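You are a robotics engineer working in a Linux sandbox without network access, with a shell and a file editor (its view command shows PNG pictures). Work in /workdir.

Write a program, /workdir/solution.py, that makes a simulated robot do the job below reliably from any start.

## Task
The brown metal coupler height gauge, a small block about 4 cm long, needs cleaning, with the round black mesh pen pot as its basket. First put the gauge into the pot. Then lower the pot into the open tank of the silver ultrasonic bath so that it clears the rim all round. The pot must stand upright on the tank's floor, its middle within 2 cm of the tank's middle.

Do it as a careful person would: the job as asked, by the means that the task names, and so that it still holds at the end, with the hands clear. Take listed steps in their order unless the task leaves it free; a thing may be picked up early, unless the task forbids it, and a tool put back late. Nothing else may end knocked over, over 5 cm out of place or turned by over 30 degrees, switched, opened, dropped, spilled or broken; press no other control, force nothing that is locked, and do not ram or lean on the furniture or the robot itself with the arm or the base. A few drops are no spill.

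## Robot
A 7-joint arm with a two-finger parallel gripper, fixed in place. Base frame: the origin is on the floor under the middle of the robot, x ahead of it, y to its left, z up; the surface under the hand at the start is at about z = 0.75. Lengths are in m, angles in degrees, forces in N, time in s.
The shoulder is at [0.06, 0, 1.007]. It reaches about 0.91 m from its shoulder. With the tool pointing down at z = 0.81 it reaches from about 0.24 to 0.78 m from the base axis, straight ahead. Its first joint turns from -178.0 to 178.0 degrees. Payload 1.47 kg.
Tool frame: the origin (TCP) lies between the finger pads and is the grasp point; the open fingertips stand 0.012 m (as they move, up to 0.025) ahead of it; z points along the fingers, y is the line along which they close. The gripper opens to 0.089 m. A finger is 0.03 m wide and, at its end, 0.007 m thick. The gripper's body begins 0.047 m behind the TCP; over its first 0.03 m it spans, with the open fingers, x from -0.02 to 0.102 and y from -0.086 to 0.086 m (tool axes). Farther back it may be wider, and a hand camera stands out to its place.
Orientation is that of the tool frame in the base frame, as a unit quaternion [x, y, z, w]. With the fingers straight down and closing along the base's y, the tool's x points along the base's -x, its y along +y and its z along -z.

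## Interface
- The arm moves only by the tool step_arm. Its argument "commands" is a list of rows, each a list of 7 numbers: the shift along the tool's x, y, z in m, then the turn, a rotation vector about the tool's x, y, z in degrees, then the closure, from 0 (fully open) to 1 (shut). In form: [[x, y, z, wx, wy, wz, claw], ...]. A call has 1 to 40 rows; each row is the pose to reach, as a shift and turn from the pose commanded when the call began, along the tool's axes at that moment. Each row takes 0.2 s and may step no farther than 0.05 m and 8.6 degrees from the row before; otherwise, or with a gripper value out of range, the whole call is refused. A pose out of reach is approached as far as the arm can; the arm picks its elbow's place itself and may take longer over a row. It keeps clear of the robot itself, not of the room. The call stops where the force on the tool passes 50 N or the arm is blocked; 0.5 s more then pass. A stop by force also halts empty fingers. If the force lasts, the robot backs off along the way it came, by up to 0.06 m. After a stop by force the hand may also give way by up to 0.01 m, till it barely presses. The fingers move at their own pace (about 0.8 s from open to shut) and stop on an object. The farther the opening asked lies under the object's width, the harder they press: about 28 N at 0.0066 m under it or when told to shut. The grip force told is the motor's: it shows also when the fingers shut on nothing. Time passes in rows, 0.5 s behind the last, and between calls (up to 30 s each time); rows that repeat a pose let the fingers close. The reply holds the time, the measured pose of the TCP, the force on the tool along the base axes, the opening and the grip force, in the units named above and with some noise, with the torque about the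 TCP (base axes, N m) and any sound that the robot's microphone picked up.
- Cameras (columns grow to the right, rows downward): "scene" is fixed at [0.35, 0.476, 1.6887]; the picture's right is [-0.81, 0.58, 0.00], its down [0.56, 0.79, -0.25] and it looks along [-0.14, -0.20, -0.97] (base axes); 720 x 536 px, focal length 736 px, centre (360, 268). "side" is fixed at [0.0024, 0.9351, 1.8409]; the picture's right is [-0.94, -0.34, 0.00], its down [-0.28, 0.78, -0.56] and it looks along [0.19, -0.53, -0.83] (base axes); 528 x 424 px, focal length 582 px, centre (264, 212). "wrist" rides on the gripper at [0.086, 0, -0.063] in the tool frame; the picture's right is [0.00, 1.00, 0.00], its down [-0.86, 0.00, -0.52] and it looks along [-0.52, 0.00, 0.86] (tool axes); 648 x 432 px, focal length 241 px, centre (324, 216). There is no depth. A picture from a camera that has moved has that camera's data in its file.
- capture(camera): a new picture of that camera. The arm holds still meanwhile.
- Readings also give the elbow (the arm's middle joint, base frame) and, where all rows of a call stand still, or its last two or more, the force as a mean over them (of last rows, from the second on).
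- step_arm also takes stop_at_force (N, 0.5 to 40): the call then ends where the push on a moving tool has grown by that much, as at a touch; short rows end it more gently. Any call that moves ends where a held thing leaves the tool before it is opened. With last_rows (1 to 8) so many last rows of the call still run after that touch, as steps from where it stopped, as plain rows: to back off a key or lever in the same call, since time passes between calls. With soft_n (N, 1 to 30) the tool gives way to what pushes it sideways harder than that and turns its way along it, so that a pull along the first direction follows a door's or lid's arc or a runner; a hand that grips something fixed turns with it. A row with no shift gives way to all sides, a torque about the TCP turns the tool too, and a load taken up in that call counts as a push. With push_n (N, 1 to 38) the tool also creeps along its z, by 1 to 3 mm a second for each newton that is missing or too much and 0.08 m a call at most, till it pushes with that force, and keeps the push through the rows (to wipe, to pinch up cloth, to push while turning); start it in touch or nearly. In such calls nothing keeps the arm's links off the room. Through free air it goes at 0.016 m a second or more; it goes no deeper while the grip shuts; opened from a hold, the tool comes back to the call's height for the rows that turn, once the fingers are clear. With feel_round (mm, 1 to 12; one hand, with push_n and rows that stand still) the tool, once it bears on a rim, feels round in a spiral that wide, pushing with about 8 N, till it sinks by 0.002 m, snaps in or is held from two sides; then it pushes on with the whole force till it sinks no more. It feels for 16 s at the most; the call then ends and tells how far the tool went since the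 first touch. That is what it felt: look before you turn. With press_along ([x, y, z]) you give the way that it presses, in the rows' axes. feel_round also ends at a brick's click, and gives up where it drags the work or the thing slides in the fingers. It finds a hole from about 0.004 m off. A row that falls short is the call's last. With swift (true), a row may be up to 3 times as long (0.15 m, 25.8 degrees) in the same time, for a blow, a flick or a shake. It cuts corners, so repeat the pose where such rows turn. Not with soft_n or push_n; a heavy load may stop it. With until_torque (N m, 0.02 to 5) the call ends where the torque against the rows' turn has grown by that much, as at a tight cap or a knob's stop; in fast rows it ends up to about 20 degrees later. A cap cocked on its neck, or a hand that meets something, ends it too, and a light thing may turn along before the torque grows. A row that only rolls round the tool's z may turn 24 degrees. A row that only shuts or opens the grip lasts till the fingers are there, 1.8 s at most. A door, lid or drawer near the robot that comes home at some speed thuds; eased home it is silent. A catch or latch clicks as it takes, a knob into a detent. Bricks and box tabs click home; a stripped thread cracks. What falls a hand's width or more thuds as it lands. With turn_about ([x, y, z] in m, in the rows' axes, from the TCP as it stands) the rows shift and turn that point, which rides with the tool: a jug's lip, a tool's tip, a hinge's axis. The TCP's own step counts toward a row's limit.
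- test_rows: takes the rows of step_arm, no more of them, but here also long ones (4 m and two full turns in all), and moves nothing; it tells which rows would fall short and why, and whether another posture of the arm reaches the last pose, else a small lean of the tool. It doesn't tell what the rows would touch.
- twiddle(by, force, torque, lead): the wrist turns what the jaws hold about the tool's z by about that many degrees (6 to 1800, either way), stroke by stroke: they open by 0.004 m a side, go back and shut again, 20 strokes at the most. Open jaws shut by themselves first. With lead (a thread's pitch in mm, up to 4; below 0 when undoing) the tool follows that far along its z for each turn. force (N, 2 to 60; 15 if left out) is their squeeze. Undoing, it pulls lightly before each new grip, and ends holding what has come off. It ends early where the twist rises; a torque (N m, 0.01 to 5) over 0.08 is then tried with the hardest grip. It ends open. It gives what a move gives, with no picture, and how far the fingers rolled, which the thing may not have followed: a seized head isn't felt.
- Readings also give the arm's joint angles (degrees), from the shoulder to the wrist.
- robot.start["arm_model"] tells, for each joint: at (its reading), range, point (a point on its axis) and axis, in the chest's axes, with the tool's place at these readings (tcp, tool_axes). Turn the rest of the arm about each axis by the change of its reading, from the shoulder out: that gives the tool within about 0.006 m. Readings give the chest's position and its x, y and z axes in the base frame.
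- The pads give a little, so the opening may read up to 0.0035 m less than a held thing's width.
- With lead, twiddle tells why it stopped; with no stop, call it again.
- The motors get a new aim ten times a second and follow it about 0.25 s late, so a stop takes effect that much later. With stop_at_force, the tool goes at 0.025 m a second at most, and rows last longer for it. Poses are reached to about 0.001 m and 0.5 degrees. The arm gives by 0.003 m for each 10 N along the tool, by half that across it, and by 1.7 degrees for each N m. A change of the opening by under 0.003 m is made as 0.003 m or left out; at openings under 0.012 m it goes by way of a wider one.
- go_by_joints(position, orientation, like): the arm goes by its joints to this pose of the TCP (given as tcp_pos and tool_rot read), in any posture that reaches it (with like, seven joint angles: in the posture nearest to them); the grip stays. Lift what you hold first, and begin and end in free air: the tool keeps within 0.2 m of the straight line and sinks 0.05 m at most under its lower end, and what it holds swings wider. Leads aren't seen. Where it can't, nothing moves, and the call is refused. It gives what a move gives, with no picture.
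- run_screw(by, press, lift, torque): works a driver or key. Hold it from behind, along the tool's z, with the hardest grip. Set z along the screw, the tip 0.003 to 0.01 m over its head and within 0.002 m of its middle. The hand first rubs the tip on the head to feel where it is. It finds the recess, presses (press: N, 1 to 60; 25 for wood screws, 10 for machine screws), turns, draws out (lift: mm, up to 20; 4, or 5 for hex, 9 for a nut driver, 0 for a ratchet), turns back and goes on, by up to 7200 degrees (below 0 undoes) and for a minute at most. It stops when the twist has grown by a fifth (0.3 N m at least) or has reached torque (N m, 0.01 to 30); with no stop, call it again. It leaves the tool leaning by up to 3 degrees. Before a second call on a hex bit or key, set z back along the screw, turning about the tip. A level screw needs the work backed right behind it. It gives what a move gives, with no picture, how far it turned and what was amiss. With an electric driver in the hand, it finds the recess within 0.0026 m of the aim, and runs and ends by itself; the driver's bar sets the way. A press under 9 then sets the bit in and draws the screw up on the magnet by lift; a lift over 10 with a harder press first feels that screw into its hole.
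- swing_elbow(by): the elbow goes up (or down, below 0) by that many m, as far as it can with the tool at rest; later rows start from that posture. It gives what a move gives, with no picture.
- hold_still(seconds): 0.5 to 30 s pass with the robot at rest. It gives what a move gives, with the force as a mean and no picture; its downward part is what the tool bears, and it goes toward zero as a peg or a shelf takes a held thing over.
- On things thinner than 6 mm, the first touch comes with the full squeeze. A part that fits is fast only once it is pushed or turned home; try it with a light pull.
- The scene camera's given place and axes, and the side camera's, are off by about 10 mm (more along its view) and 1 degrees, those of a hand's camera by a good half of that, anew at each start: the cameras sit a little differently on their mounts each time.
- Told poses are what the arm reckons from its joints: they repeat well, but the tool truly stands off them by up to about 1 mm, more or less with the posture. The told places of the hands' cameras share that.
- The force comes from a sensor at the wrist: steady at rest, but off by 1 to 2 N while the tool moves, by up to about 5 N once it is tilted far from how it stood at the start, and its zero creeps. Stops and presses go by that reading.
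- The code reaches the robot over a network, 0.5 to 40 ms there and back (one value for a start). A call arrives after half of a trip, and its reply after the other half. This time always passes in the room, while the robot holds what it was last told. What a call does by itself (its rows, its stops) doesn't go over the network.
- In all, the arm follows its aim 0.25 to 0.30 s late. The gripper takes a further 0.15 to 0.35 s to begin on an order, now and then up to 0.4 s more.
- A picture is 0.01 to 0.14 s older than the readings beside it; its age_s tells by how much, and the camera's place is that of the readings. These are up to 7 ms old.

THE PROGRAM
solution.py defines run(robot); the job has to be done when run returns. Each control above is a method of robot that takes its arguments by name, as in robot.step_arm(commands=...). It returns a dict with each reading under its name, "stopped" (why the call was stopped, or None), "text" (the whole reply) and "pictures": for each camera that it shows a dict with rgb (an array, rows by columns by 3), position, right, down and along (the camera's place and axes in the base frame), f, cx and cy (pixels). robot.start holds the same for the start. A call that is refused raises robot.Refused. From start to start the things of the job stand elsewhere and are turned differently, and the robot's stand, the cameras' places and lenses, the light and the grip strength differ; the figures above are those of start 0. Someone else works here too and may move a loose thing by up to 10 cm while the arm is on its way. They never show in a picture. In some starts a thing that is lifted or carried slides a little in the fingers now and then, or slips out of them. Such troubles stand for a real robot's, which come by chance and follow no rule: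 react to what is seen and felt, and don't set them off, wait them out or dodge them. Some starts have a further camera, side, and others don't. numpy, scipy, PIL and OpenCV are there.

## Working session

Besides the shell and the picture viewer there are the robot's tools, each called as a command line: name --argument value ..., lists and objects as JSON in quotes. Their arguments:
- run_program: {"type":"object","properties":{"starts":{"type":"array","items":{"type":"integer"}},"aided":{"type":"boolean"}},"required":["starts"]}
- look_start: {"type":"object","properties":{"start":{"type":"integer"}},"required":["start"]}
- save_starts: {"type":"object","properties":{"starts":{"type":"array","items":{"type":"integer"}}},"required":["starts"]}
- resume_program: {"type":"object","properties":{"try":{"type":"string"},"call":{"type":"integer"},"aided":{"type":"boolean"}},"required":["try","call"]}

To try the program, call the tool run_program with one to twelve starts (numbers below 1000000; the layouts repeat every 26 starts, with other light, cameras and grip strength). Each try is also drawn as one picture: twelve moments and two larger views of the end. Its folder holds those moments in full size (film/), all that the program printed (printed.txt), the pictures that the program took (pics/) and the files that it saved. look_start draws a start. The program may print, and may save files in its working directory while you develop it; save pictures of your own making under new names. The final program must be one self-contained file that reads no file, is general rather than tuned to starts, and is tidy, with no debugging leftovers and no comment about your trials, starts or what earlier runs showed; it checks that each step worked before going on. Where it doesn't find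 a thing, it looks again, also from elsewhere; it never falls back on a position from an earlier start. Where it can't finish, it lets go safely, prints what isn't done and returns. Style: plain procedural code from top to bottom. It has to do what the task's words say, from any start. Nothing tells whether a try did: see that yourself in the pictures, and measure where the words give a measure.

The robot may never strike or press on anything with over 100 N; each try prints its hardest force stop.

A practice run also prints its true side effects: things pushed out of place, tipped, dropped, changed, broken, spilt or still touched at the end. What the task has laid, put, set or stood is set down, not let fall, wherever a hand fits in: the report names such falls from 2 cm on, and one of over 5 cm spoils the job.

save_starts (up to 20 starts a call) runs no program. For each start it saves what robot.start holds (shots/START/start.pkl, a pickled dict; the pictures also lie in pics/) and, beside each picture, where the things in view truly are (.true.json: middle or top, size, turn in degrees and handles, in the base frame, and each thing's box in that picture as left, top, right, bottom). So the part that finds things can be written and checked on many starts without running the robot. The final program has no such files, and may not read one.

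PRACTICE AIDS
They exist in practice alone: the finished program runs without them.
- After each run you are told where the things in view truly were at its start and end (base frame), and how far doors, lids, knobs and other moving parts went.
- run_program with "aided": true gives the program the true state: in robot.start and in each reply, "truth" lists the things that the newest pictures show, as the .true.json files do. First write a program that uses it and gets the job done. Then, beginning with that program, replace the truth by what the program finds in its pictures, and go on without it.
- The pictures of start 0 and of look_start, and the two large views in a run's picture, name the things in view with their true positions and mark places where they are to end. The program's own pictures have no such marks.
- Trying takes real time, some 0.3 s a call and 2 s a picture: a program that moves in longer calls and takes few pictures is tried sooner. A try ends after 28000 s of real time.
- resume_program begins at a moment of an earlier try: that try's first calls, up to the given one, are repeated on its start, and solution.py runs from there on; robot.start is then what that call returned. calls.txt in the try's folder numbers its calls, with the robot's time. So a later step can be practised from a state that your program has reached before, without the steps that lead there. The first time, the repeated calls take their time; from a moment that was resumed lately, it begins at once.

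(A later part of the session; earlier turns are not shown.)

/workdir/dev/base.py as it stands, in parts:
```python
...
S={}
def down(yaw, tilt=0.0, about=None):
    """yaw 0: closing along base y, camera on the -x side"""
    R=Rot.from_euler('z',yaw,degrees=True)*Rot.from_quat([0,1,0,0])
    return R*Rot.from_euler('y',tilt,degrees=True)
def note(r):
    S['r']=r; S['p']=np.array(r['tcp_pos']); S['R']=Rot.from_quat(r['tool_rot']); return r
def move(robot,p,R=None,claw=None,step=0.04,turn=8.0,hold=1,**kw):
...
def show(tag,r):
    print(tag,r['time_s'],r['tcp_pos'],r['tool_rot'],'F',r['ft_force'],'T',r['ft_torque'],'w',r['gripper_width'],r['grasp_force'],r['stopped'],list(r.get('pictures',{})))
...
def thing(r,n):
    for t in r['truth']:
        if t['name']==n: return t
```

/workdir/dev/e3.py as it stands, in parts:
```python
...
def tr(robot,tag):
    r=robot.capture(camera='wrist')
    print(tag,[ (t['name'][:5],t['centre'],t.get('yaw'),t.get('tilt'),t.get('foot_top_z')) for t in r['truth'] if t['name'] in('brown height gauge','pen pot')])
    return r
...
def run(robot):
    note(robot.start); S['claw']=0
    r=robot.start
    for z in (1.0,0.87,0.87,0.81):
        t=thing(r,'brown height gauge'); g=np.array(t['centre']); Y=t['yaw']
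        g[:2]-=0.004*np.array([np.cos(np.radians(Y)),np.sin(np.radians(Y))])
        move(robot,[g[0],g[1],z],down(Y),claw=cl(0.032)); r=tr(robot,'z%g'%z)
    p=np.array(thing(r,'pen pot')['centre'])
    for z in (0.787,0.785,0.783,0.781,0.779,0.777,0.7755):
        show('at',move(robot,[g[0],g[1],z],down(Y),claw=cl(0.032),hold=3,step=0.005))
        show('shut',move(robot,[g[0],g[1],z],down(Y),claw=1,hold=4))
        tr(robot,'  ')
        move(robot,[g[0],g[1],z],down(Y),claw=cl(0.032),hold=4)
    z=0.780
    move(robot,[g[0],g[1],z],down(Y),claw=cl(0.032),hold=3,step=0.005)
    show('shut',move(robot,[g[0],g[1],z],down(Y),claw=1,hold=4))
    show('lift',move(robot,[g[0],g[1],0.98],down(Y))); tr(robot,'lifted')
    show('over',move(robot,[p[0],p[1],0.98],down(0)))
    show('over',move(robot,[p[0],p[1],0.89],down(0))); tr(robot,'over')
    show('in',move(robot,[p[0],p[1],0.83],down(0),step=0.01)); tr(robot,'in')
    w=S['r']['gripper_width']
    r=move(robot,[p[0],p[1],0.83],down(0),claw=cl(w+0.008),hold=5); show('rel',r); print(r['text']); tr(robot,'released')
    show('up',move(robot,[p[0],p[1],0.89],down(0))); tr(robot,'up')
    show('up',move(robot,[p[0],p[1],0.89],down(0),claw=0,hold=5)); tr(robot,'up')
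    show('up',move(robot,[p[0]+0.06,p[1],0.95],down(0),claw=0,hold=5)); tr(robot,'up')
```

run_program --starts '[0]' --aided true

```text
start 0: the program ran to its end; ended at 56 s after 53 calls; force stops 0; side effects: none; picture: runs/005_start0/film.png
truly, at the start (base frame, m): brown height gauge middle [0.241, 0.53, 0.756], turned 62.0 degrees; pen pot middle [0.22, 0.393, 0.799], turned -4.0 degrees; bath top [0.395, 0.358, 0.81], turned -84.0 degrees; ultrasonic bath middle [0.395, 0.358, 0.84], turned -84.0 degrees; ultrasonic bath timer knob middle [0.303, 0.314, 0.782], turned to 0.0 degrees (shut 0.0, open 270.0); flat wagon middle [0.11, 0.37, 0.772], turned -90.0 degrees; ultrasonic bath power button middle [0.316, 0.254, 0.776], slid to -0.0 (shut 0.0, open 0.002); goods van middle [0.11, 0.52, 0.787], turned -90.0 degrees; wheelset middle [0.034, 0.415, 0.768], turned -59.0 degrees; wheelset middle [0.044, 0.474, 0.768], turned -102.0 degrees; wheelset middle [0.036, 0.492, 0.768], turned -86.0 degrees; wash bottle middle [0.429, 0.605, 0.855], turned 180.0 degrees; ultrasonic bath cord middle [0.525, 0.507, 0.779]; ultrasonic bath plug middle [0.577, 0.54, 0.86], turned -90.0 degrees
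truly, at the end (base frame, m): brown height gauge middle [0.329, 0.526, 0.756], turned 68.0 degrees; pen pot middle [0.22, 0.393, 0.799], turned -4.0 degrees; bath top [0.395, 0.358, 0.81], turned -84.0 degrees; ultrasonic bath middle [0.395, 0.358, 0.84], turned -84.0 degrees; ultrasonic bath timer knob middle [0.303, 0.314, 0.782], turned to 0.0 degrees (shut 0.0, open 270.0); ultrasonic bath power button middle [0.316, 0.254, 0.776], slid to -0.0 (shut 0.0, open 0.002); flat wagon middle [0.11, 0.37, 0.772], turned -90.0 degrees; goods van middle [0.11, 0.52, 0.787], turned -90.0 degrees; wash bottle middle [0.429, 0.605, 0.855], turned 180.0 degrees; wheelset middle [0.034, 0.415, 0.768], turned -59.0 degrees; wheelset middle [0.044, 0.474, 0.768], turned -102.0 degrees; wheelset middle [0.036, 0.492, 0.768], turned -86.0 degrees; ultrasonic bath cord middle [0.525, 0.507, 0.779]; ultrasonic bath plug middle [0.577, 0.54, 0.86], turned -90.0 degrees; throttle cord middle [0.375, 0.691, 0.761]; throttle plug middle [0.577, 0.65, 0.86], turned -90.0 degrees
truly, parts that move: ultrasonic bath timer knob turns from 0 (shut) to 270 (open) degrees: 0 at the start, 0 to 0 on the way, 0 at the end; ultrasonic bath power button slides from 0 (shut) to 2 (open) mm: -0 at the start, -0 to -0 on the way, -0 at the end; throttle power key slides from 0 (shut) to 2 (open) mm: -0 at the start, -0 to -0 on the way, -0 at the end; label printer power button slides from 0 (shut) to 2 (open) mm: -0 at the start, -0 to -0 on the way, -0 at the end; direction slider slides from 0 (shut) to 18 (open) mm: 18 at the start, 18 to 18 on the way, 18 at the end; goods van axle turns from 0 (shut) to 360 (open) degrees: -0 at the start, -0 to -0 on the way, -0 at the end; goods van axle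 turns from 0 (shut) to 360 (open) degrees: -0 at the start, -0 to -0 on the way, -0 at the end; goods van axle turns from 0 (shut) to 360 (open) degrees: -0 at the start, -0 to -0 on the way, -0 at the end
, [0.329, 0.526, 0.756], 68.0, 0, [0.75, 0.763]), ('pen p', [0.22, 0.393, 0.799], -4.0, 0, [0.75, 0.848])]
at 30.8 [0.2397, 0.5261, 0.7775] F [-0.3, 0.1, 0.2] w 0.0319 0.0 
shut 32.4 [0.2389, 0.5267, 0.7774] F [-0.1, 0.0, 0.3] w 0.0 22.6 
   [('brown', [0.329, 0.526, 0.756], 68.0, 0, [0.75, 0.763]), ('pen p', [0.22, 0.393, 0.799], -4.0, 0, [0.75, 0.848])]
at 35.3 [0.2398, 0.526, 0.7755] F [-0.2, 0.1, 0.1] w 0.0319 0.2 
shut 36.9 [0.2387, 0.5266, 0.7755] F [-0.2, 0.1, 0.1] w 0.0 22.5 
   [('brown', [0.329, 0.526, 0.756], 68.0, 0, [0.75, 0.763]), ('pen p', [0.22, 0.393, 0.799], -4.0, 0, [0.75, 0.848])]
shut 41.4 [0.2399, 0.5261, 0.7798] F [0.0, 0.0, 0.3] w 0.0 22.6 
lift 43.4 [0.2389, 0.5263, 0.9809] F [0.0, 0.2, 0.0] w 0.0 22.9 
lifted [('brown', [0.329, 0.526, 0.756], 68.0, 0, [0.75, 0.763]), ('pen p', [0.22, 0.393, 0.799], -4.0, 0, [0.75, 0.848])]
over 45.7 [0.2205, 0.3932, 0.9793] F [-0.4, 0.1, 0.2] w 0.0 22.4 
over 47.1 [0.2196, 0.3924, 0.8902] F [-0.3, -0.1, 0.3] w 0.0 22.5 
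over [('brown', [0.329, 0.526, 0.756], 68.0, 0, [0.75, 0.763]), ('pen p', [0.22, 0.393, 0.799], -4.0, 0, [0.75, 0.848])]
in 49.3 [0.2201, 0.3927, 0.8299] F [0.0, 0.0, 0.3] w 0.0 22.7 
in [('brown', [0.329, 0.526, 0.756], 68.0, 0, [0.75, 0.763]), ('pen p', [0.22, 0.393, 0.799], -4.0, 0, [0.75, 0.848])]
rel 51.1 [0.2196, 0.3933, 0.8296] F [0.1, 0.0, 0.0] w 0.008 0.1 
time_s: 51.1
tcp_pos: [0.2196, 0.3933, 0.8296]
tool_rot: [-0.002, 1.0, 0.002, 0.001]
ft_force: [0.1, 0.0, 0.0]
mean force: [0.02, -0.05, 0.03]
ft_torque: [0.01, 0.01, 0.0]
gripper_width: 0.008
grasp_force: 0.1
joint angles: [67.3, 4.1, 0.6, 137.4, -0.1, 38.3, -112.1]
elbow: [0.0879, 0.0681, 1.2961]
joints allow a turn about the tool's z of: [290.0, -60.0]
chest position: [0.0001, -0.0, 1.0071]
chest axes: [[1.0, 0.0, 0.0], [0.0, 1.0, 0.0], [0.0, 0.0, 1.0]]
released [('brown', [0.329, 0.526, 0.756], 68.0, 0, [0.75, 0.763]), ('pen p', [0.22, 0.393, 0.799], -4.0, 0, [0.75, 0.848])]
up 52.2 [0.2201, 0.3924, 0.8907] F [-0.1, 0.0, -0.1] w 0.008 0.0 
up [('brown', [0.329, 0.526, 0.756], 68.0, 0, [0.75, 0.763]), ('pen p', [0.22, 0.393, 0.799], -4.0, 0, [0.75, 0.848])]
up 54.0 [0.2202, 0.3936, 0.8898] F [-0.1, 0.3, 0.2] w 0.0887 0.0 
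up [('brown', [0.329, 0.526, 0.756], 68.0, 0, [0.75, 0.763]), ('pen p', [0.22, 0.393, 0.799], -4.0, 0, [0.75, 0.848])]
up 56.2 [0.28, 0.3927, 0.95] F [-0.2, -0.1, 0.1] w 0.0887 0.1 
up [('brown', [0.329, 0.526, 0.756], 68.0, 0, [0.75, 0.763]), ('pen p', [0.22, 0.393, 0.799], -4.0, 0, [0.75, 0.848])]
```

```bash
cd /workdir; cut -c1-200 $(ls -d runs/* | tail -1)/printed.txt | head -70
```

```text
z1 [('brown', [0.241, 0.53, 0.756], 62.0, 0, [0.75, 0.763]), ('pen p', [0.22, 0.393, 0.799], -4.0, 0, [0.75, 0.848])]
z0.87 [('brown', [0.241, 0.53, 0.756], 62.0, 0, [0.75, 0.763]), ('pen p', [0.22, 0.393, 0.799], -4.0, 0, [0.75, 0.848])]
z0.87 [('brown', [0.241, 0.53, 0.756], 62.0, 0, [0.75, 0.763]), ('pen p', [0.22, 0.393, 0.799], -4.0, 0, [0.75, 0.848])]
z0.81 [('brown', [0.307, 0.527, 0.756], 58.0, 0, [0.75, 0.763]), ('pen p', [0.22, 0.393, 0.799], -4.0, 0, [0.75, 0.848])]
at 8.3 [0.2396, 0.5266, 0.7877] F [0.0, 0.2, 0.2] w 0.0319 0.0 
shut 9.9 [0.2397, 0.5268, 0.7868] F [-0.2, 0.2, 0.3] w 0.0 22.3 
   [('brown', [0.329, 0.526, 0.756], 68.0, 0, [0.75, 0.763]), ('pen p', [0.22, 0.393, 0.799], -4.0, 0, [0.75, 0.848])]
at 12.8 [0.2391, 0.5266, 0.7853] F [-0.1, 0.1, 0.2] w 0.0319 0.1 
shut 14.4 [0.239, 0.5265, 0.7853] F [0.0, 0.0, 0.0] w 0.0 22.5 
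   [('brown', [0.329, 0.526, 0.756], 68.0, 0, [0.75, 0.763]), ('pen p', [0.22, 0.393, 0.799], -4.0, 0, [0.75, 0.848])]
at 17.3 [0.2391, 0.5263, 0.7831] F [-0.2, 0.0, 0.2] w 0.0319 0.1 
shut 18.9 [0.2393, 0.5263, 0.7832] F [-0.1, 0.0, 0.2] w 0.0 23.0 
   [('brown', [0.329, 0.526, 0.756], 68.0, 0, [0.75, 0.763]), ('pen p', [0.22, 0.393, 0.799], -4.0, 0, [0.75, 0.848])]
at 21.8 [0.2395, 0.5267, 0.7808] F [-0.1, 0.1, 0.5] w 0.0319 0.0 
shut 23.4 [0.2395, 0.5267, 0.7808] F [0.0, -0.1, 0.4] w 0.0 22.4 
   [('brown', [0.329, 0.526, 0.756], 68.0, 0, [0.75, 0.763]), ('pen p', [0.22, 0.393, 0.799], -4.0, 0, [0.75, 0.848])]
at 26.3 [0.2394, 0.5263, 0.7797] F [0.2, 0.0, 0.4] w 0.0319 0.1 
shut 27.9 [0.2395, 0.5262, 0.7785] F [0.0, 0.1, 0.5] w 0.0 22.8 
   [('brown', [0.329, 0.526, 0.756], 68.0, 0, [0.75, 0.763]), ('pen p', [0.22, 0.393, 0.799], -4.0, 0, [0.75, 0.848])]
at 30.8 [0.2397, 0.5261, 0.7775] F [-0.3, 0.1, 0.2] w 0.0319 0.0 
shut 32.4 [0.2389, 0.5267, 0.7774] F [-0.1, 0.0, 0.3] w 0.0 22.6 
   [('brown', [0.329, 0.526, 0.756], 68.0, 0, [0.75, 0.763]), ('pen p', [0.22, 0.393, 0.799], -4.0, 0, [0.75, 0.848])]
at 35.3 [0.2398, 0.526, 0.7755] F [-0.2, 0.1, 0.1] w 0.0319 0.2 
shut 36.9 [0.2387, 0.5266, 0.7755] F [-0.2, 0.1, 0.1] w 0.0 22.5 
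   [('brown', [0.329, 0.526, 0.756], 68.0, 0, [0.75, 0.763]), ('pen p', [0.22, 0.393, 0.799], -4.0, 0, [0.75, 0.848])]
shut 41.4 [0.2399, 0.5261, 0.7798] F [0.0, 0.0, 0.3] w 0.0 22.6 
lift 43.4 [0.2389, 0.5263, 0.9809] F [0.0, 0.2, 0.0] w 0.0 22.9 
lifted [('brown', [0.329, 0.526, 0.756], 68.0, 0, [0.75, 0.763]), ('pen p', [0.22, 0.393, 0.799], -4.0, 0, [0.75, 0.848])]
over 45.7 [0.2205, 0.3932, 0.9793] F [-0.4, 0.1, 0.2] w 0.0 22.4 
over 47.1 [0.2196, 0.3924, 0.8902] F [-0.3, -0.1, 0.3] w 0.0 22.5 
over [('brown', [0.329, 0.526, 0.756], 68.0, 0, [0.75, 0.763]), ('pen p', [0.22, 0.393, 0.799], -4.0, 0, [0.75, 0.848])]
in 49.3 [0.2201, 0.3927, 0.8299] F [0.0, 0.0, 0.3] w 0.0 22.7 
in [('brown', [0.329, 0.526, 0.756], 68.0, 0, [0.75, 0.763]), ('pen p', [0.22, 0.393, 0.799], -4.0, 0, [0.75, 0.848])]
rel 51.1 [0.2196, 0.3933, 0.8296] F [0.1, 0.0, 0.0] w 0.008 0.1 
time_s: 51.1
tcp_pos: [0.2196, 0.3933, 0.8296]
tool_rot: [-0.002, 1.0, 0.002, 0.001]
ft_force: [0.1, 0.0, 0.0]
mean force: [0.02, -0.05, 0.03]
ft_torque: [0.01, 0.01, 0.0]
gripper_width: 0.008
grasp_force: 0.1
joint angles: [67.3, 4.1, 0.6, 137.4, -0.1, 38.3, -112.1]
elbow: [0.0879, 0.0681, 1.2961]
joints allow a turn about the tool's z of: [290.0, -60.0]
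chest position: [0.0001, -0.0, 1.0071]
chest axes: [[1.0, 0.0, 0.0], [0.0, 1.0, 0.0], [0.0, 0.0, 1.0]]
released [('brown', [0.329, 0.526, 0.756], 68.0, 0, [0.75, 0.763]), ('pen p', [0.22, 0.393, 0.799], -4.0, 0, [0.75, 0.848])]
up 52.2 [0.2201, 0.3924, 0.8907] F [-0.1, 0.0, -0.1] w 0.008 0.0 
up [('brown', [0.329, 0.526, 0.756], 68.0, 0, [0.75, 0.763]), ('pen p', [0.22, 0.393, 0.799], -4.0, 0, [0.75, 0.848])]
up 54.0 [0.2202, 0.3936, 0.8898] F [-0.1, 0.3, 0.2] w 0.0887 0.0 
up [('brown', [0.329, 0.526, 0.756], 68.0, 0, [0.75, 0.763]), ('pen p', [0.22, 0.393, 0.799], -4.0, 0, [0.75, 0.848])]
up 56.2 [0.28, 0.3927, 0.95] F [-0.2, -0.1, 0.1] w 0.0887 0.1 
up [('brown', [0.329, 0.526, 0.756], 68.0, 0, [0.75, 0.763]), ('pen p', [0.22, 0.393, 0.799], -4.0, 0, [0.75, 0.848])]
```

```bash
cd /workdir; cat > dev/e4.py <<'E'
def cl(w): return float(np.clip(1-w/0.0887,0,1))
def run(robot):
    note(robot.start); S['claw']=0
    c=robot.start['pictures']['scene']
    a=np.array(c['along']); z=np.array([0.3,1,0]); z=z-a*(a@z); z/=np.linalg.norm(z)
    P=np.array(c['position'])+a*0.47+z*0.07
    x=-a; R0=Rot.from_matrix(np.c_[x,np.cross(z,x),z])
    move(robot,[0.25,0.45,1.2],down(-90))
    for nm,roll in (('a',0),('b',90),('c',180)):
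        R=R0*Rot.from_euler('z',roll,degrees=True)
        for w in ((0.0887,0.032,0.01) if nm=='a' else (0.032,)):
            r=move(robot,P,R,claw=cl(w),hold=5); show(nm,r); print(r['joint angles'])
            k=robot.capture(camera='scene'); k['r']=r; pickle.dump(k,open(f'{nm}{w}.pkl','wb'))
E
cat dev/base.py dev/e4.py > solution.py
```

```text
(no output)
```

run_program --starts '[0]' --aided true

```text
start 0: the program ran to its end; ended at 18 s after 11 calls; force stops 0; side effects: none; picture: runs/006_start0/film.png
truly, at the start (base frame, m): brown height gauge middle [0.241, 0.53, 0.756], turned 62.0 degrees; pen pot middle [0.22, 0.393, 0.799], turned -4.0 degrees; bath top [0.395, 0.358, 0.81], turned -84.0 degrees; ultrasonic bath middle [0.395, 0.358, 0.84], turned -84.0 degrees; ultrasonic bath timer knob middle [0.303, 0.314, 0.782], turned to 0.0 degrees (shut 0.0, open 270.0); flat wagon middle [0.11, 0.37, 0.772], turned -90.0 degrees; ultrasonic bath power button middle [0.316, 0.254, 0.776], slid to -0.0 (shut 0.0, open 0.002); goods van middle [0.11, 0.52, 0.787], turned -90.0 degrees; wheelset middle [0.034, 0.415, 0.768], turned -59.0 degrees; wheelset middle [0.044, 0.474, 0.768], turned -102.0 degrees; wheelset middle [0.036, 0.492, 0.768], turned -86.0 degrees; wash bottle middle [0.429, 0.605, 0.855], turned 180.0 degrees; ultrasonic bath cord middle [0.525, 0.507, 0.779]; ultrasonic bath plug middle [0.577, 0.54, 0.86], turned -90.0 degrees
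truly, at the end (base frame, m): brown height gauge middle [0.241, 0.53, 0.756], turned 62.0 degrees; pen pot middle [0.22, 0.393, 0.799], turned -4.0 degrees; bath top [0.395, 0.358, 0.81], turned -84.0 degrees; ultrasonic bath middle [0.395, 0.358, 0.84], turned -84.0 degrees; wash bottle middle [0.429, 0.605, 0.855], turned 180.0 degrees
truly, parts that move: ultrasonic bath timer knob turns from 0 (shut) to 270 (open) degrees: 0 at the start, 0 to 0 on the way, 0 at the end; ultrasonic bath power button slides from 0 (shut) to 2 (open) mm: -0 at the start, -0 to -0 on the way, -0 at the end
a 6.8 [0.3013, 0.4472, 1.2174] [0.644, 0.449, 0.478, -0.394] F [0.0, 0.2, 0.1] T [-0.02, 0.01, -0.01] w 0.0887 0.1 None []
[102.8, -33.9, -27.1, 138.0, 58.0, -10.1, -66.1]
a 8.6 [0.3009, 0.4474, 1.2173] [0.644, 0.448, 0.477, -0.396] F [0.2, 0.3, 0.2] T [-0.04, 0.02, 0.01] w 0.0319 0.0 None []
[103.4, -34.0, -27.4, 138.0, 57.9, -10.3, -66.1]
a 10.3 [0.3017, 0.447, 1.2165] [0.644, 0.448, 0.477, -0.396] F [0.1, 0.2, 0.2] T [-0.04, 0.02, 0.0] w 0.0101 0.1 None []
[103.8, -34.2, -27.9, 138.2, 57.8, -10.5, -66.2]
b 14.3 [0.3011, 0.4469, 1.217] [0.772, -0.138, 0.058, -0.617] F [0.2, 0.1, 0.1] T [-0.02, 0.02, 0.03] w 0.0319 0.1 None []
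[110.5, -33.0, -31.0, 126.2, 105.2, -12.9, -24.8]
c 18.3 [0.3004, 0.4477, 1.2173] [-0.446, 0.644, 0.397, 0.479] F [0.2, 0.1, 0.0] T [-0.01, 0.02, 0.02] w 0.0319 0.1 None []
[108.5, -30.1, -34.9, 117.7, 144.9, -11.6, 23.9]
```

```bash
cd /workdir; D=$(ls -d runs/* | tail -1); cat > handview.py <<'E'
import pickle,sys,glob,cv2,numpy as np
from scipy.spatial.transform import Rotation as Rot
ims=[]
for f in sorted(glob.glob(sys.argv[1]+'/*.pkl')):
    k=pickle.load(open(f,'rb')); c=k['pictures']['scene']; r=k['r']
    R=Rot.from_quat(r['tool_rot']).as_matrix(); p=np.array(r['tcp_pos'])
    side=0 if abs(R[:,0]@c['along'])<0.5 else 1
    s=3000
    u,v=np.meshgrid(np.arange(-0.13,0.13,1/s),np.arange(-0.26,0.04,1/s))
    X=p+u[...,None]*R[:,side]+v[...,None]*R[:,2]-c['position']
    d=X@c['along']; mx=c['cx']+c['f']*(X@c['right'])/d; my=c['cy']+c['f']*(X@c['down'])/d
    im=cv2.remap(c['rgb'][:,:,::-1].copy(),mx.astype('f4')-.5,my.astype('f4')-.5,cv2.INTER_CUBIC)
    im=(255*(im/255.)**0.6).astype(np.uint8)
    o=im.copy()
    for t in np.arange(-0.12,0.13,0.02):
        x=int((t+0.13)*s); cv2.line(o,(x,0),(x,2000),(0,0,255),1); cv2.putText(im,'%d'%round(t*1000),(x,15),0,0.45,(0,255,0))
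    for t in np.arange(-0.24,0.04,0.02):
        y=int((t+0.26)*s); cv2.line(o,(0,y),(2000,y),(0,0,255),1); cv2.putText(im,'%d'%round(t*1000),(0,y),0,0.45,(0,255,0))
    im=cv2.addWeighted(im,0.7,o,0.3,0); cv2.putText(im,f[-12:]+' '+'xy'[side],(300,40),0,0.7,(255,255,0)); ims.append(im)
while len(ims)%3: ims.append(np.zeros_like(ims[0]))
cv2.imwrite('m1.png',np.vstack([np.hstack(ims[i:i+3]) for i in range(0,len(ims),3)]))
E
python3 handview.py $D
```

```text
(no output)
```

View /workdir/m1.png

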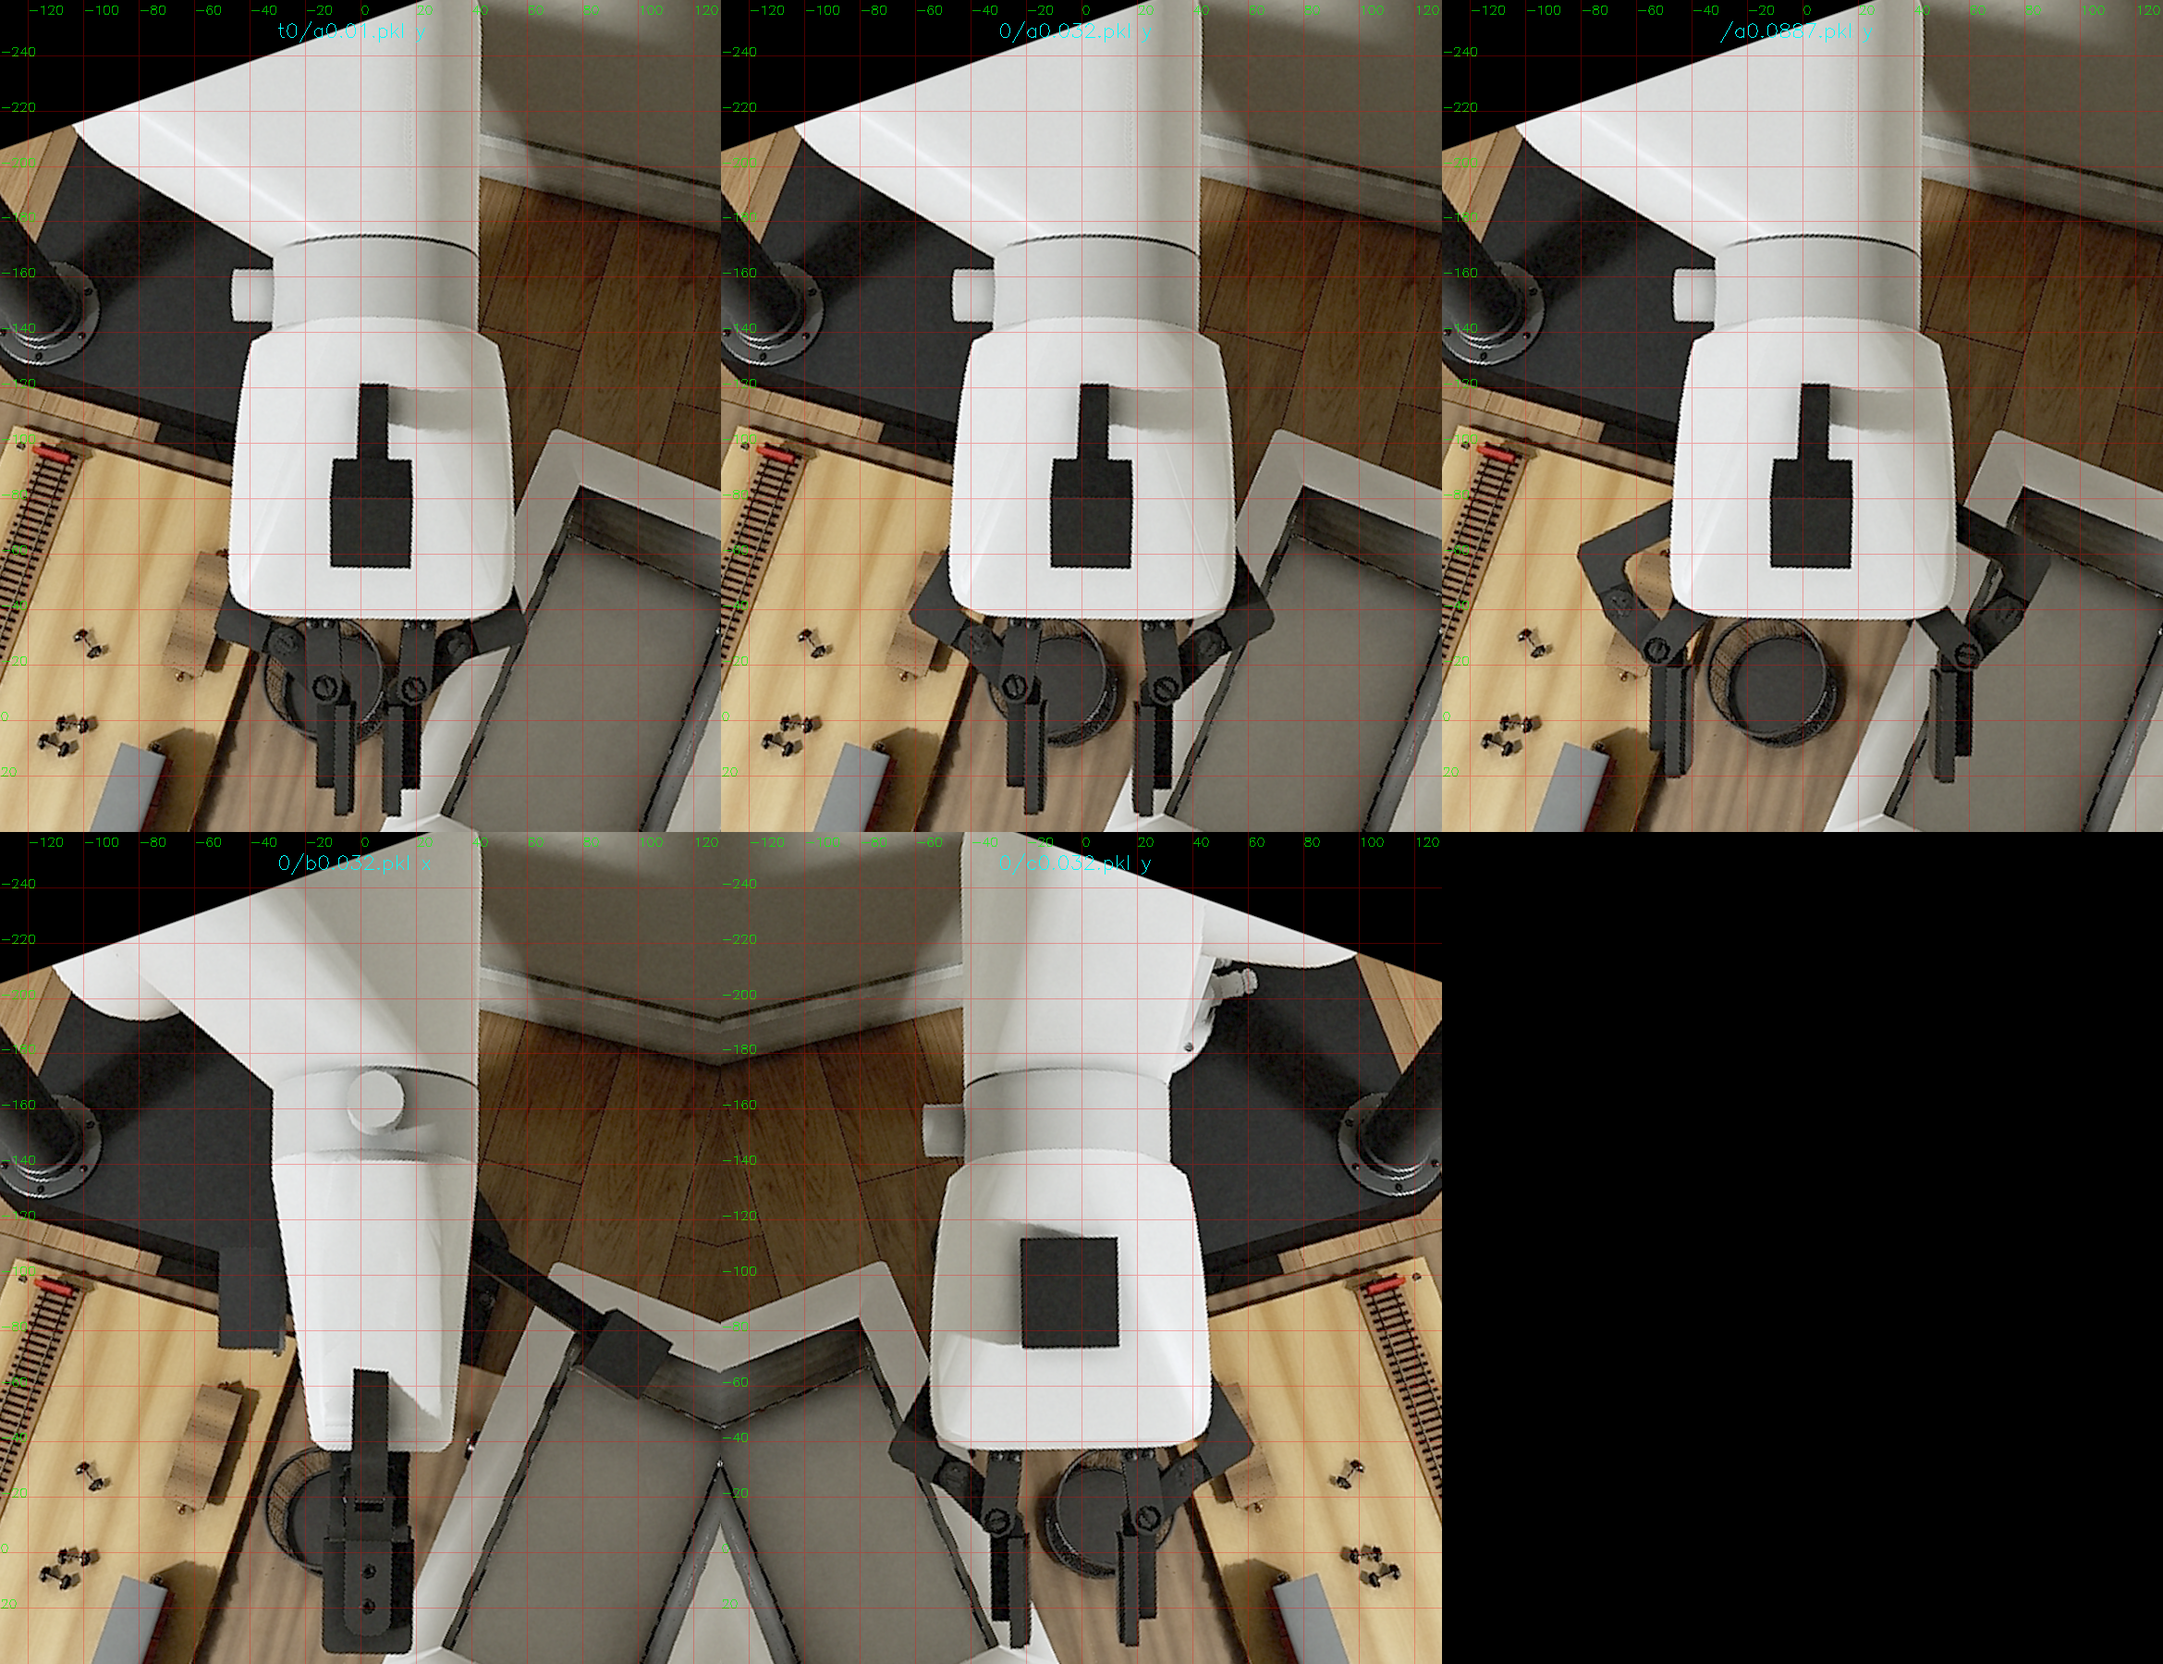

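```bash
cd /workdir; python3 - <<'E'
s=open('dev/e3.py').read()
s=s.replace("""    for z in (1.0,0.87,0.87,0.81):
        t=thing(r,'brown height gauge'); g=np.array(t['centre']); Y=t['yaw']
        g[:2]-=0.004*np.array([np.cos(np.radians(Y)),np.sin(np.radians(Y))])
        move(robot,[g[0],g[1],z],down(Y),claw=cl(0.032)); r=tr(robot,'z%g'%z)
""","""    for k in range(4):
        t=thing(r,'brown height gauge'); g=np.array(t['centre']); Y=t['yaw']
        g[:2]-=0.004*np.array([np.cos(np.radians(Y)),np.sin(np.radians(Y))])
        Y=(Y+130)%180-130
        move(robot,[*S['p'][:2],1.0])
        move(robot,[g[0],g[1],1.0],down(Y),claw=cl(0.032))
        move(robot,[g[0],g[1],0.8],down(Y),claw=cl(0.032),hold=5); r=tr(robot,'z')
        if thing(r,'brown height gauge')['centre']==t['centre']: break
""")
open('dev/e3.py','w').write(s)
E
cat dev/base.py dev/e3.py > solution.py
```

```text
(no output)
```

run_program --starts '[14]' --aided true

```text
start 14: the program ran to its end; ended at 55 s after 49 calls; force stops 0; side effects: none; picture: runs/007_start14/film.png
truly, at the start (base frame, m): brown height gauge middle [0.265, 0.559, 0.756], turned 114.0 degrees; pen pot middle [0.253, 0.376, 0.799], turned -168.0 degrees; bath top [0.447, 0.465, 0.81], turned -90.0 degrees; track rubber middle [-0.13, 0.46, 0.76], turned -75.0 degrees; wheelset middle [0.084, 0.465, 0.768], turned -59.0 degrees; wheelset middle [0.086, 0.542, 0.768], turned -86.0 degrees; wheelset middle [0.094, 0.524, 0.768], turned -102.0 degrees; open wagon middle [0.01, 0.68, 0.785], turned -90.0 degrees; flat wagon middle [0.16, 0.42, 0.772], turned -90.0 degrees; goods van middle [0.16, 0.57, 0.787], turned -90.0 degrees; direction slider middle [0.101, 0.76, 0.815], slid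 to 0.018 (shut 0.0, open 0.018)
truly, at the end (base frame, m): brown height gauge middle [0.27, 0.54, 0.756], turned 116.0 degrees; pen pot middle [0.253, 0.376, 0.799], turned -168.0 degrees; bath top [0.447, 0.465, 0.81], turned -90.0 degrees; ultrasonic bath power button middle [0.357, 0.37, 0.776], slid to -0.0 (shut 0.0, open 0.002); ultrasonic bath timer knob middle [0.351, 0.431, 0.782], turned to 0.0 degrees (shut 0.0, open 270.0); ultrasonic bath middle [0.447, 0.465, 0.84], turned -90.0 degrees; flat wagon middle [0.16, 0.42, 0.772], turned -90.0 degrees; goods van middle [0.16, 0.57, 0.787], turned -90.0 degrees; wheelset middle [0.084, 0.465, 0.768], turned -59.0 degrees; wheelset middle [0.094, 0.524, 0.768], turned -102.0 degrees; wheelset middle [0.086, 0.542, 0.768], turned -86.0 degrees; wash bottle middle [0.479, 0.655, 0.855], turned 180.0 degrees; ultrasonic bath plug middle [0.627, 0.59, 0.86], turned -90.0 degrees; ultrasonic bath cord middle [0.589, 0.584, 0.774]; throttle cord middle [0.425, 0.741, 0.761]
truly, parts that move: direction slider slides from 0 (shut) to 18 (open) mm: 18 at the start, 18 to 18 on the way, 18 at the end; throttle power key slides from 0 (shut) to 2 (open) mm: -0 at the start, -0 to -0 on the way, -0 at the end; ultrasonic bath timer knob turns from 0 (shut) to 270 (open) degrees: 0 at the start, 0 to 0 on the way, 0 at the end; ultrasonic bath power button slides from 0 (shut) to 2 (open) mm: -0 at the start, -0 to -0 on the way, -0 at the end; label printer power button slides from 0 (shut) to 2 (open) mm: -0 at the start, -0 to -0 on the way, -0 at the end; flat wagon axle turns from 0 (shut) to 360 (open) degrees: -0 at the start, -0 to -0 on the way, -0 at the end; goods van axle turns from 0 (shut) to 360 (open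) degrees: -0 at the start, -0 to -0 on the way, -0 at the end; flat wagon axle turns from 0 (shut) to 360 (open) degrees: -0 at the start, -0 to -0 on the way, -0 at the end
75, 0.848])]
at 30.6 [0.2655, 0.5556, 0.777] F [-0.3, 0.1, 0.0] w 0.0317 0.0 
shut 32.2 [0.2669, 0.5557, 0.7788] F [-0.3, 0.2, 2.8] w 0.0108 28.2 
   [('brown', [0.265, 0.56, 0.756], 114.0, 0, [0.75, 0.763]), ('pen p', [0.253, 0.376, 0.799], -168.0, 0, [0.75, 0.848])]
at 35.0 [0.2667, 0.555, 0.7751] F [-0.1, -0.1, 0.0] w 0.0317 0.1 
shut 36.6 [0.2676, 0.5564, 0.779] F [-0.1, -0.1, 5.2] w 0.0108 28.4 
   [('brown', [0.266, 0.561, 0.756], 115.0, 0, [0.75, 0.763]), ('pen p', [0.253, 0.376, 0.799], -168.0, 0, [0.75, 0.848])]
shut 41.2 [0.2667, 0.5549, 0.7807] F [-0.1, 0.0, 0.2] w 0.0104 27.6 
lift 42.5 [0.268, 0.5541, 0.9354] F [-0.5, 0.2, -0.4] w 0.0 22.9 stopped in row 4: the held thing left the tool; the commande
lifted [('brown', [0.27, 0.54, 0.756], 116.0, 0, [0.75, 0.763]), ('pen p', [0.253, 0.376, 0.799], -168.0, 0, [0.75, 0.848])]
over 45.1 [0.2525, 0.376, 0.9797] F [-0.2, 0.3, 0.2] w 0.0 22.6 
over 46.4 [0.2532, 0.3754, 0.8908] F [0.2, 0.6, 0.0] w 0.0 22.6 
over [('brown', [0.27, 0.54, 0.756], 116.0, 0, [0.75, 0.763]), ('pen p', [0.253, 0.376, 0.799], -168.0, 0, [0.75, 0.848])]
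in 48.5 [0.2531, 0.376, 0.8297] F [-0.3, 0.2, 0.4] w 0.0 22.8 
in [('brown', [0.27, 0.54, 0.756], 116.0, 0, [0.75, 0.763]), ('pen p', [0.253, 0.376, 0.799], -168.0, 0, [0.75, 0.848])]
rel 50.3 [0.2531, 0.3761, 0.8297] F [-0.4, 0.2, 0.3] w 0.0079 0.0 
time_s: 50.3
tcp_pos: [0.2531, 0.3761, 0.8297]
tool_rot: [-0.002, 1.0, 0.0, 0.001]
ft_force: [-0.4, 0.2, 0.3]
mean force: [-0.43, 0.18, 0.28]
ft_torque: [-0.03, -0.06, 0.0]
gripper_width: 0.0079
grasp_force: 0.0
joint angles: [76.1, 4.0, -13.2, 137.5, 1.3, 38.6, -118.3]
elbow: [0.089, 0.0661, 1.296]
joints allow a turn about the tool's z of: [290.0, -50.0]
chest position: [0.0, -0.0001, 1.0068]
chest axes: [[1.0, 0.0, 0.0], [0.0, 1.0, 0.0], [0.0, 0.0, 1.0]]
released [('brown', [0.27, 0.54, 0.756], 116.0, 0, [0.75, 0.763]), ('pen p', [0.253, 0.376, 0.799], -168.0, 0, [0.75, 0.848])]
up 51.5 [0.2531, 0.3762, 0.8902] F [0.7, 0.3, -0.5] w 0.0079 0.1 
up [('brown', [0.27, 0.54, 0.756], 116.0, 0, [0.75, 0.763]), ('pen p', [0.253, 0.376, 0.799], -168.0, 0, [0.75, 0.848])]
up 53.2 [0.2532, 0.3757, 0.89] F [-0.1, 0.4, -0.4] w 0.0887 0.0 
up [('brown', [0.27, 0.54, 0.756], 116.0, 0, [0.75, 0.763]), ('pen p', [0.253, 0.376, 0.799], -168.0, 0, [0.75, 0.848])]
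up 55.4 [0.3125, 0.3761, 0.9497] F [0.1, 0.3, -0.1] w 0.0887 0.1 
up [('brown', [0.27, 0.54, 0.756], 116.0, 0, [0.75, 0.763]), ('pen p', [0.253, 0.376, 0.799], -168.0, 0, [0.75, 0.848])]
```

```bash
cd /workdir; cut -c1-200 $(ls -d runs/* | tail -1)/printed.txt | head -34
```

```text
z [('brown', [0.265, 0.559, 0.756], 114.0, 0, [0.75, 0.763]), ('pen p', [0.253, 0.376, 0.799], -168.0, 0, [0.75, 0.848])]
at 8.5 [0.267, 0.5561, 0.7864] F [0.2, 0.5, 0.3] w 0.0324 0.0 
shut 10.1 [0.2673, 0.5549, 0.7873] F [0.0, 0.6, -0.1] w 0.0 20.6 
   [('brown', [0.265, 0.559, 0.756], 114.0, 0, [0.75, 0.763]), ('pen p', [0.253, 0.376, 0.799], -168.0, 0, [0.75, 0.848])]
at 12.9 [0.2668, 0.5555, 0.7849] F [0.0, 0.2, 0.0] w 0.032 0.1 
shut 14.5 [0.2659, 0.555, 0.785] F [0.1, 0.4, 0.0] w 0.0101 27.8 
   [('brown', [0.264, 0.559, 0.756], 114.0, 0, [0.75, 0.763]), ('pen p', [0.253, 0.376, 0.799], -168.0, 0, [0.75, 0.848])]
at 17.4 [0.2667, 0.5555, 0.7838] F [0.0, 0.5, 0.2] w 0.0317 0.1 
shut 18.9 [0.2669, 0.5553, 0.783] F [0.1, 0.4, 0.0] w 0.0104 27.6 
   [('brown', [0.265, 0.56, 0.756], 114.0, 1, [0.75, 0.763]), ('pen p', [0.253, 0.376, 0.799], -168.0, 0, [0.75, 0.848])]
at 21.8 [0.266, 0.555, 0.7809] F [0.0, 0.2, 0.2] w 0.032 0.0 
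shut 23.3 [0.2664, 0.5554, 0.7809] F [-0.1, 0.1, 0.4] w 0.0104 27.8 
   [('brown', [0.265, 0.559, 0.756], 114.0, 0, [0.75, 0.763]), ('pen p', [0.253, 0.376, 0.799], -168.0, 0, [0.75, 0.848])]
at 26.2 [0.2669, 0.5558, 0.7787] F [-0.1, 0.2, 0.2] w 0.0324 0.1 
shut 27.7 [0.2668, 0.5555, 0.7795] F [-0.2, 0.1, 0.4] w 0.0108 27.9 
   [('brown', [0.265, 0.56, 0.756], 114.0, 0, [0.75, 0.763]), ('pen p', [0.253, 0.376, 0.799], -168.0, 0, [0.75, 0.848])]
at 30.6 [0.2655, 0.5556, 0.777] F [-0.3, 0.1, 0.0] w 0.0317 0.0 
shut 32.2 [0.2669, 0.5557, 0.7788] F [-0.3, 0.2, 2.8] w 0.0108 28.2 
   [('brown', [0.265, 0.56, 0.756], 114.0, 0, [0.75, 0.763]), ('pen p', [0.253, 0.376, 0.799], -168.0, 0, [0.75, 0.848])]
at 35.0 [0.2667, 0.555, 0.7751] F [-0.1, -0.1, 0.0] w 0.0317 0.1 
shut 36.6 [0.2676, 0.5564, 0.779] F [-0.1, -0.1, 5.2] w 0.0108 28.4 
   [('brown', [0.266, 0.561, 0.756], 115.0, 0, [0.75, 0.763]), ('pen p', [0.253, 0.376, 0.799], -168.0, 0, [0.75, 0.848])]
shut 41.2 [0.2667, 0.5549, 0.7807] F [-0.1, 0.0, 0.2] w 0.0104 27.6 
lift 42.5 [0.268, 0.5541, 0.9354] F [-0.5, 0.2, -0.4] w 0.0 22.9 stopped in row 4: the held thing left the tool; the commande
lifted [('brown', [0.27, 0.54, 0.756], 116.0, 0, [0.75, 0.763]), ('pen p', [0.253, 0.376, 0.799], -168.0, 0, [0.75, 0.848])]
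over 45.1 [0.2525, 0.376, 0.9797] F [-0.2, 0.3, 0.2] w 0.0 22.6 
over 46.4 [0.2532, 0.3754, 0.8908] F [0.2, 0.6, 0.0] w 0.0 22.6 
over [('brown', [0.27, 0.54, 0.756], 116.0, 0, [0.75, 0.763]), ('pen p', [0.253, 0.376, 0.799], -168.0, 0, [0.75, 0.848])]
in 48.5 [0.2531, 0.376, 0.8297] F [-0.3, 0.2, 0.4] w 0.0 22.8 
in [('brown', [0.27, 0.54, 0.756], 116.0, 0, [0.75, 0.763]), ('pen p', [0.253, 0.376, 0.799], -168.0, 0, [0.75, 0.848])]
rel 50.3 [0.2531, 0.3761, 0.8297] F [-0.4, 0.2, 0.3] w 0.0079 0.0 
time_s: 50.3
tcp_pos: [0.2531, 0.3761, 0.8297]
tool_rot: [-0.002, 1.0, 0.0, 0.001]
```

```bash
cd /workdir; cat > dev/e5.py <<'E'
def cl(w): return float(np.clip(1-w/0.0887,0,1))
def tr(robot,tag):
    r=robot.capture(camera='wrist')
    print(tag,[ (t['name'][:5],t['centre'],t.get('yaw'),t.get('tilt'),t.get('foot_top_z')) for t in r['truth'] if t['name'] in('brown height gauge','pen pot')])
    return r
def show(tag,r):
    print(tag,r['time_s'],r['tcp_pos'],'F',r['ft_force'],'w',r['gripper_width'],r['grasp_force'],(r['stopped'] or '')[:60])
def run(robot):
    note(robot.start); S['claw']=0
    r=robot.start
    for k in range(6):
        t=thing(r,'brown height gauge'); g=np.array(t['centre']); Y=t['yaw']
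        g[:2]-=0.004*np.array([np.cos(np.radians(Y)),np.sin(np.radians(Y))])
        Y=(Y+130)%180-130
        move(robot,[*S['p'][:2],1.0])
        move(robot,[g[0],g[1],1.0],down(Y),claw=cl(0.032))
        move(robot,[g[0],g[1],0.8],down(Y),claw=cl(0.032),hold=5); r=tr(robot,'z')
        if thing(r,'brown height gauge')['centre']!=t['centre']: continue
        move(robot,[g[0],g[1],0.7802],down(Y),step=0.005)
        show('shut',move(robot,S['p'],claw=1,hold=4))
        show('lift',move(robot,[g[0],g[1],0.92],down(Y),step=0.015)); r=tr(robot,'lifted')
        if S['r']['gripper_width']>0.005: break
    p=np.array(thing(r,'pen pot')['centre'])
    show('over',move(robot,[p[0],p[1],0.92],down(0),step=0.015))
    r=tr(robot,'over'); p=np.array(thing(r,'pen pot')['centre'])
    zr=0.822 if robot.start['tcp_pos'][0]>0.3 else 0.842
    show('in',move(robot,[p[0],p[1],0.89],down(0),step=0.01))
    show('in',move(robot,[p[0],p[1],zr],down(0),step=0.005,stop_at_force=4)); tr(robot,'in')
    w=S['r']['gripper_width']
    r=move(robot,S['p'],claw=cl(w+0.008),hold=5); show('rel',r); print(r['text'][-200:]); tr(robot,'released')
    show('up',move(robot,[p[0],p[1],0.89],down(0))); tr(robot,'up')
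    show('up',move(robot,[p[0],p[1],0.89],down(0),claw=0,hold=5)); tr(robot,'up')
    show('up',move(robot,[p[0]+0.08,p[1],0.96],down(0),claw=0,hold=5)); tr(robot,'up')
E
cat dev/base.py dev/e5.py > solution.py
```

```text
(no output)
```

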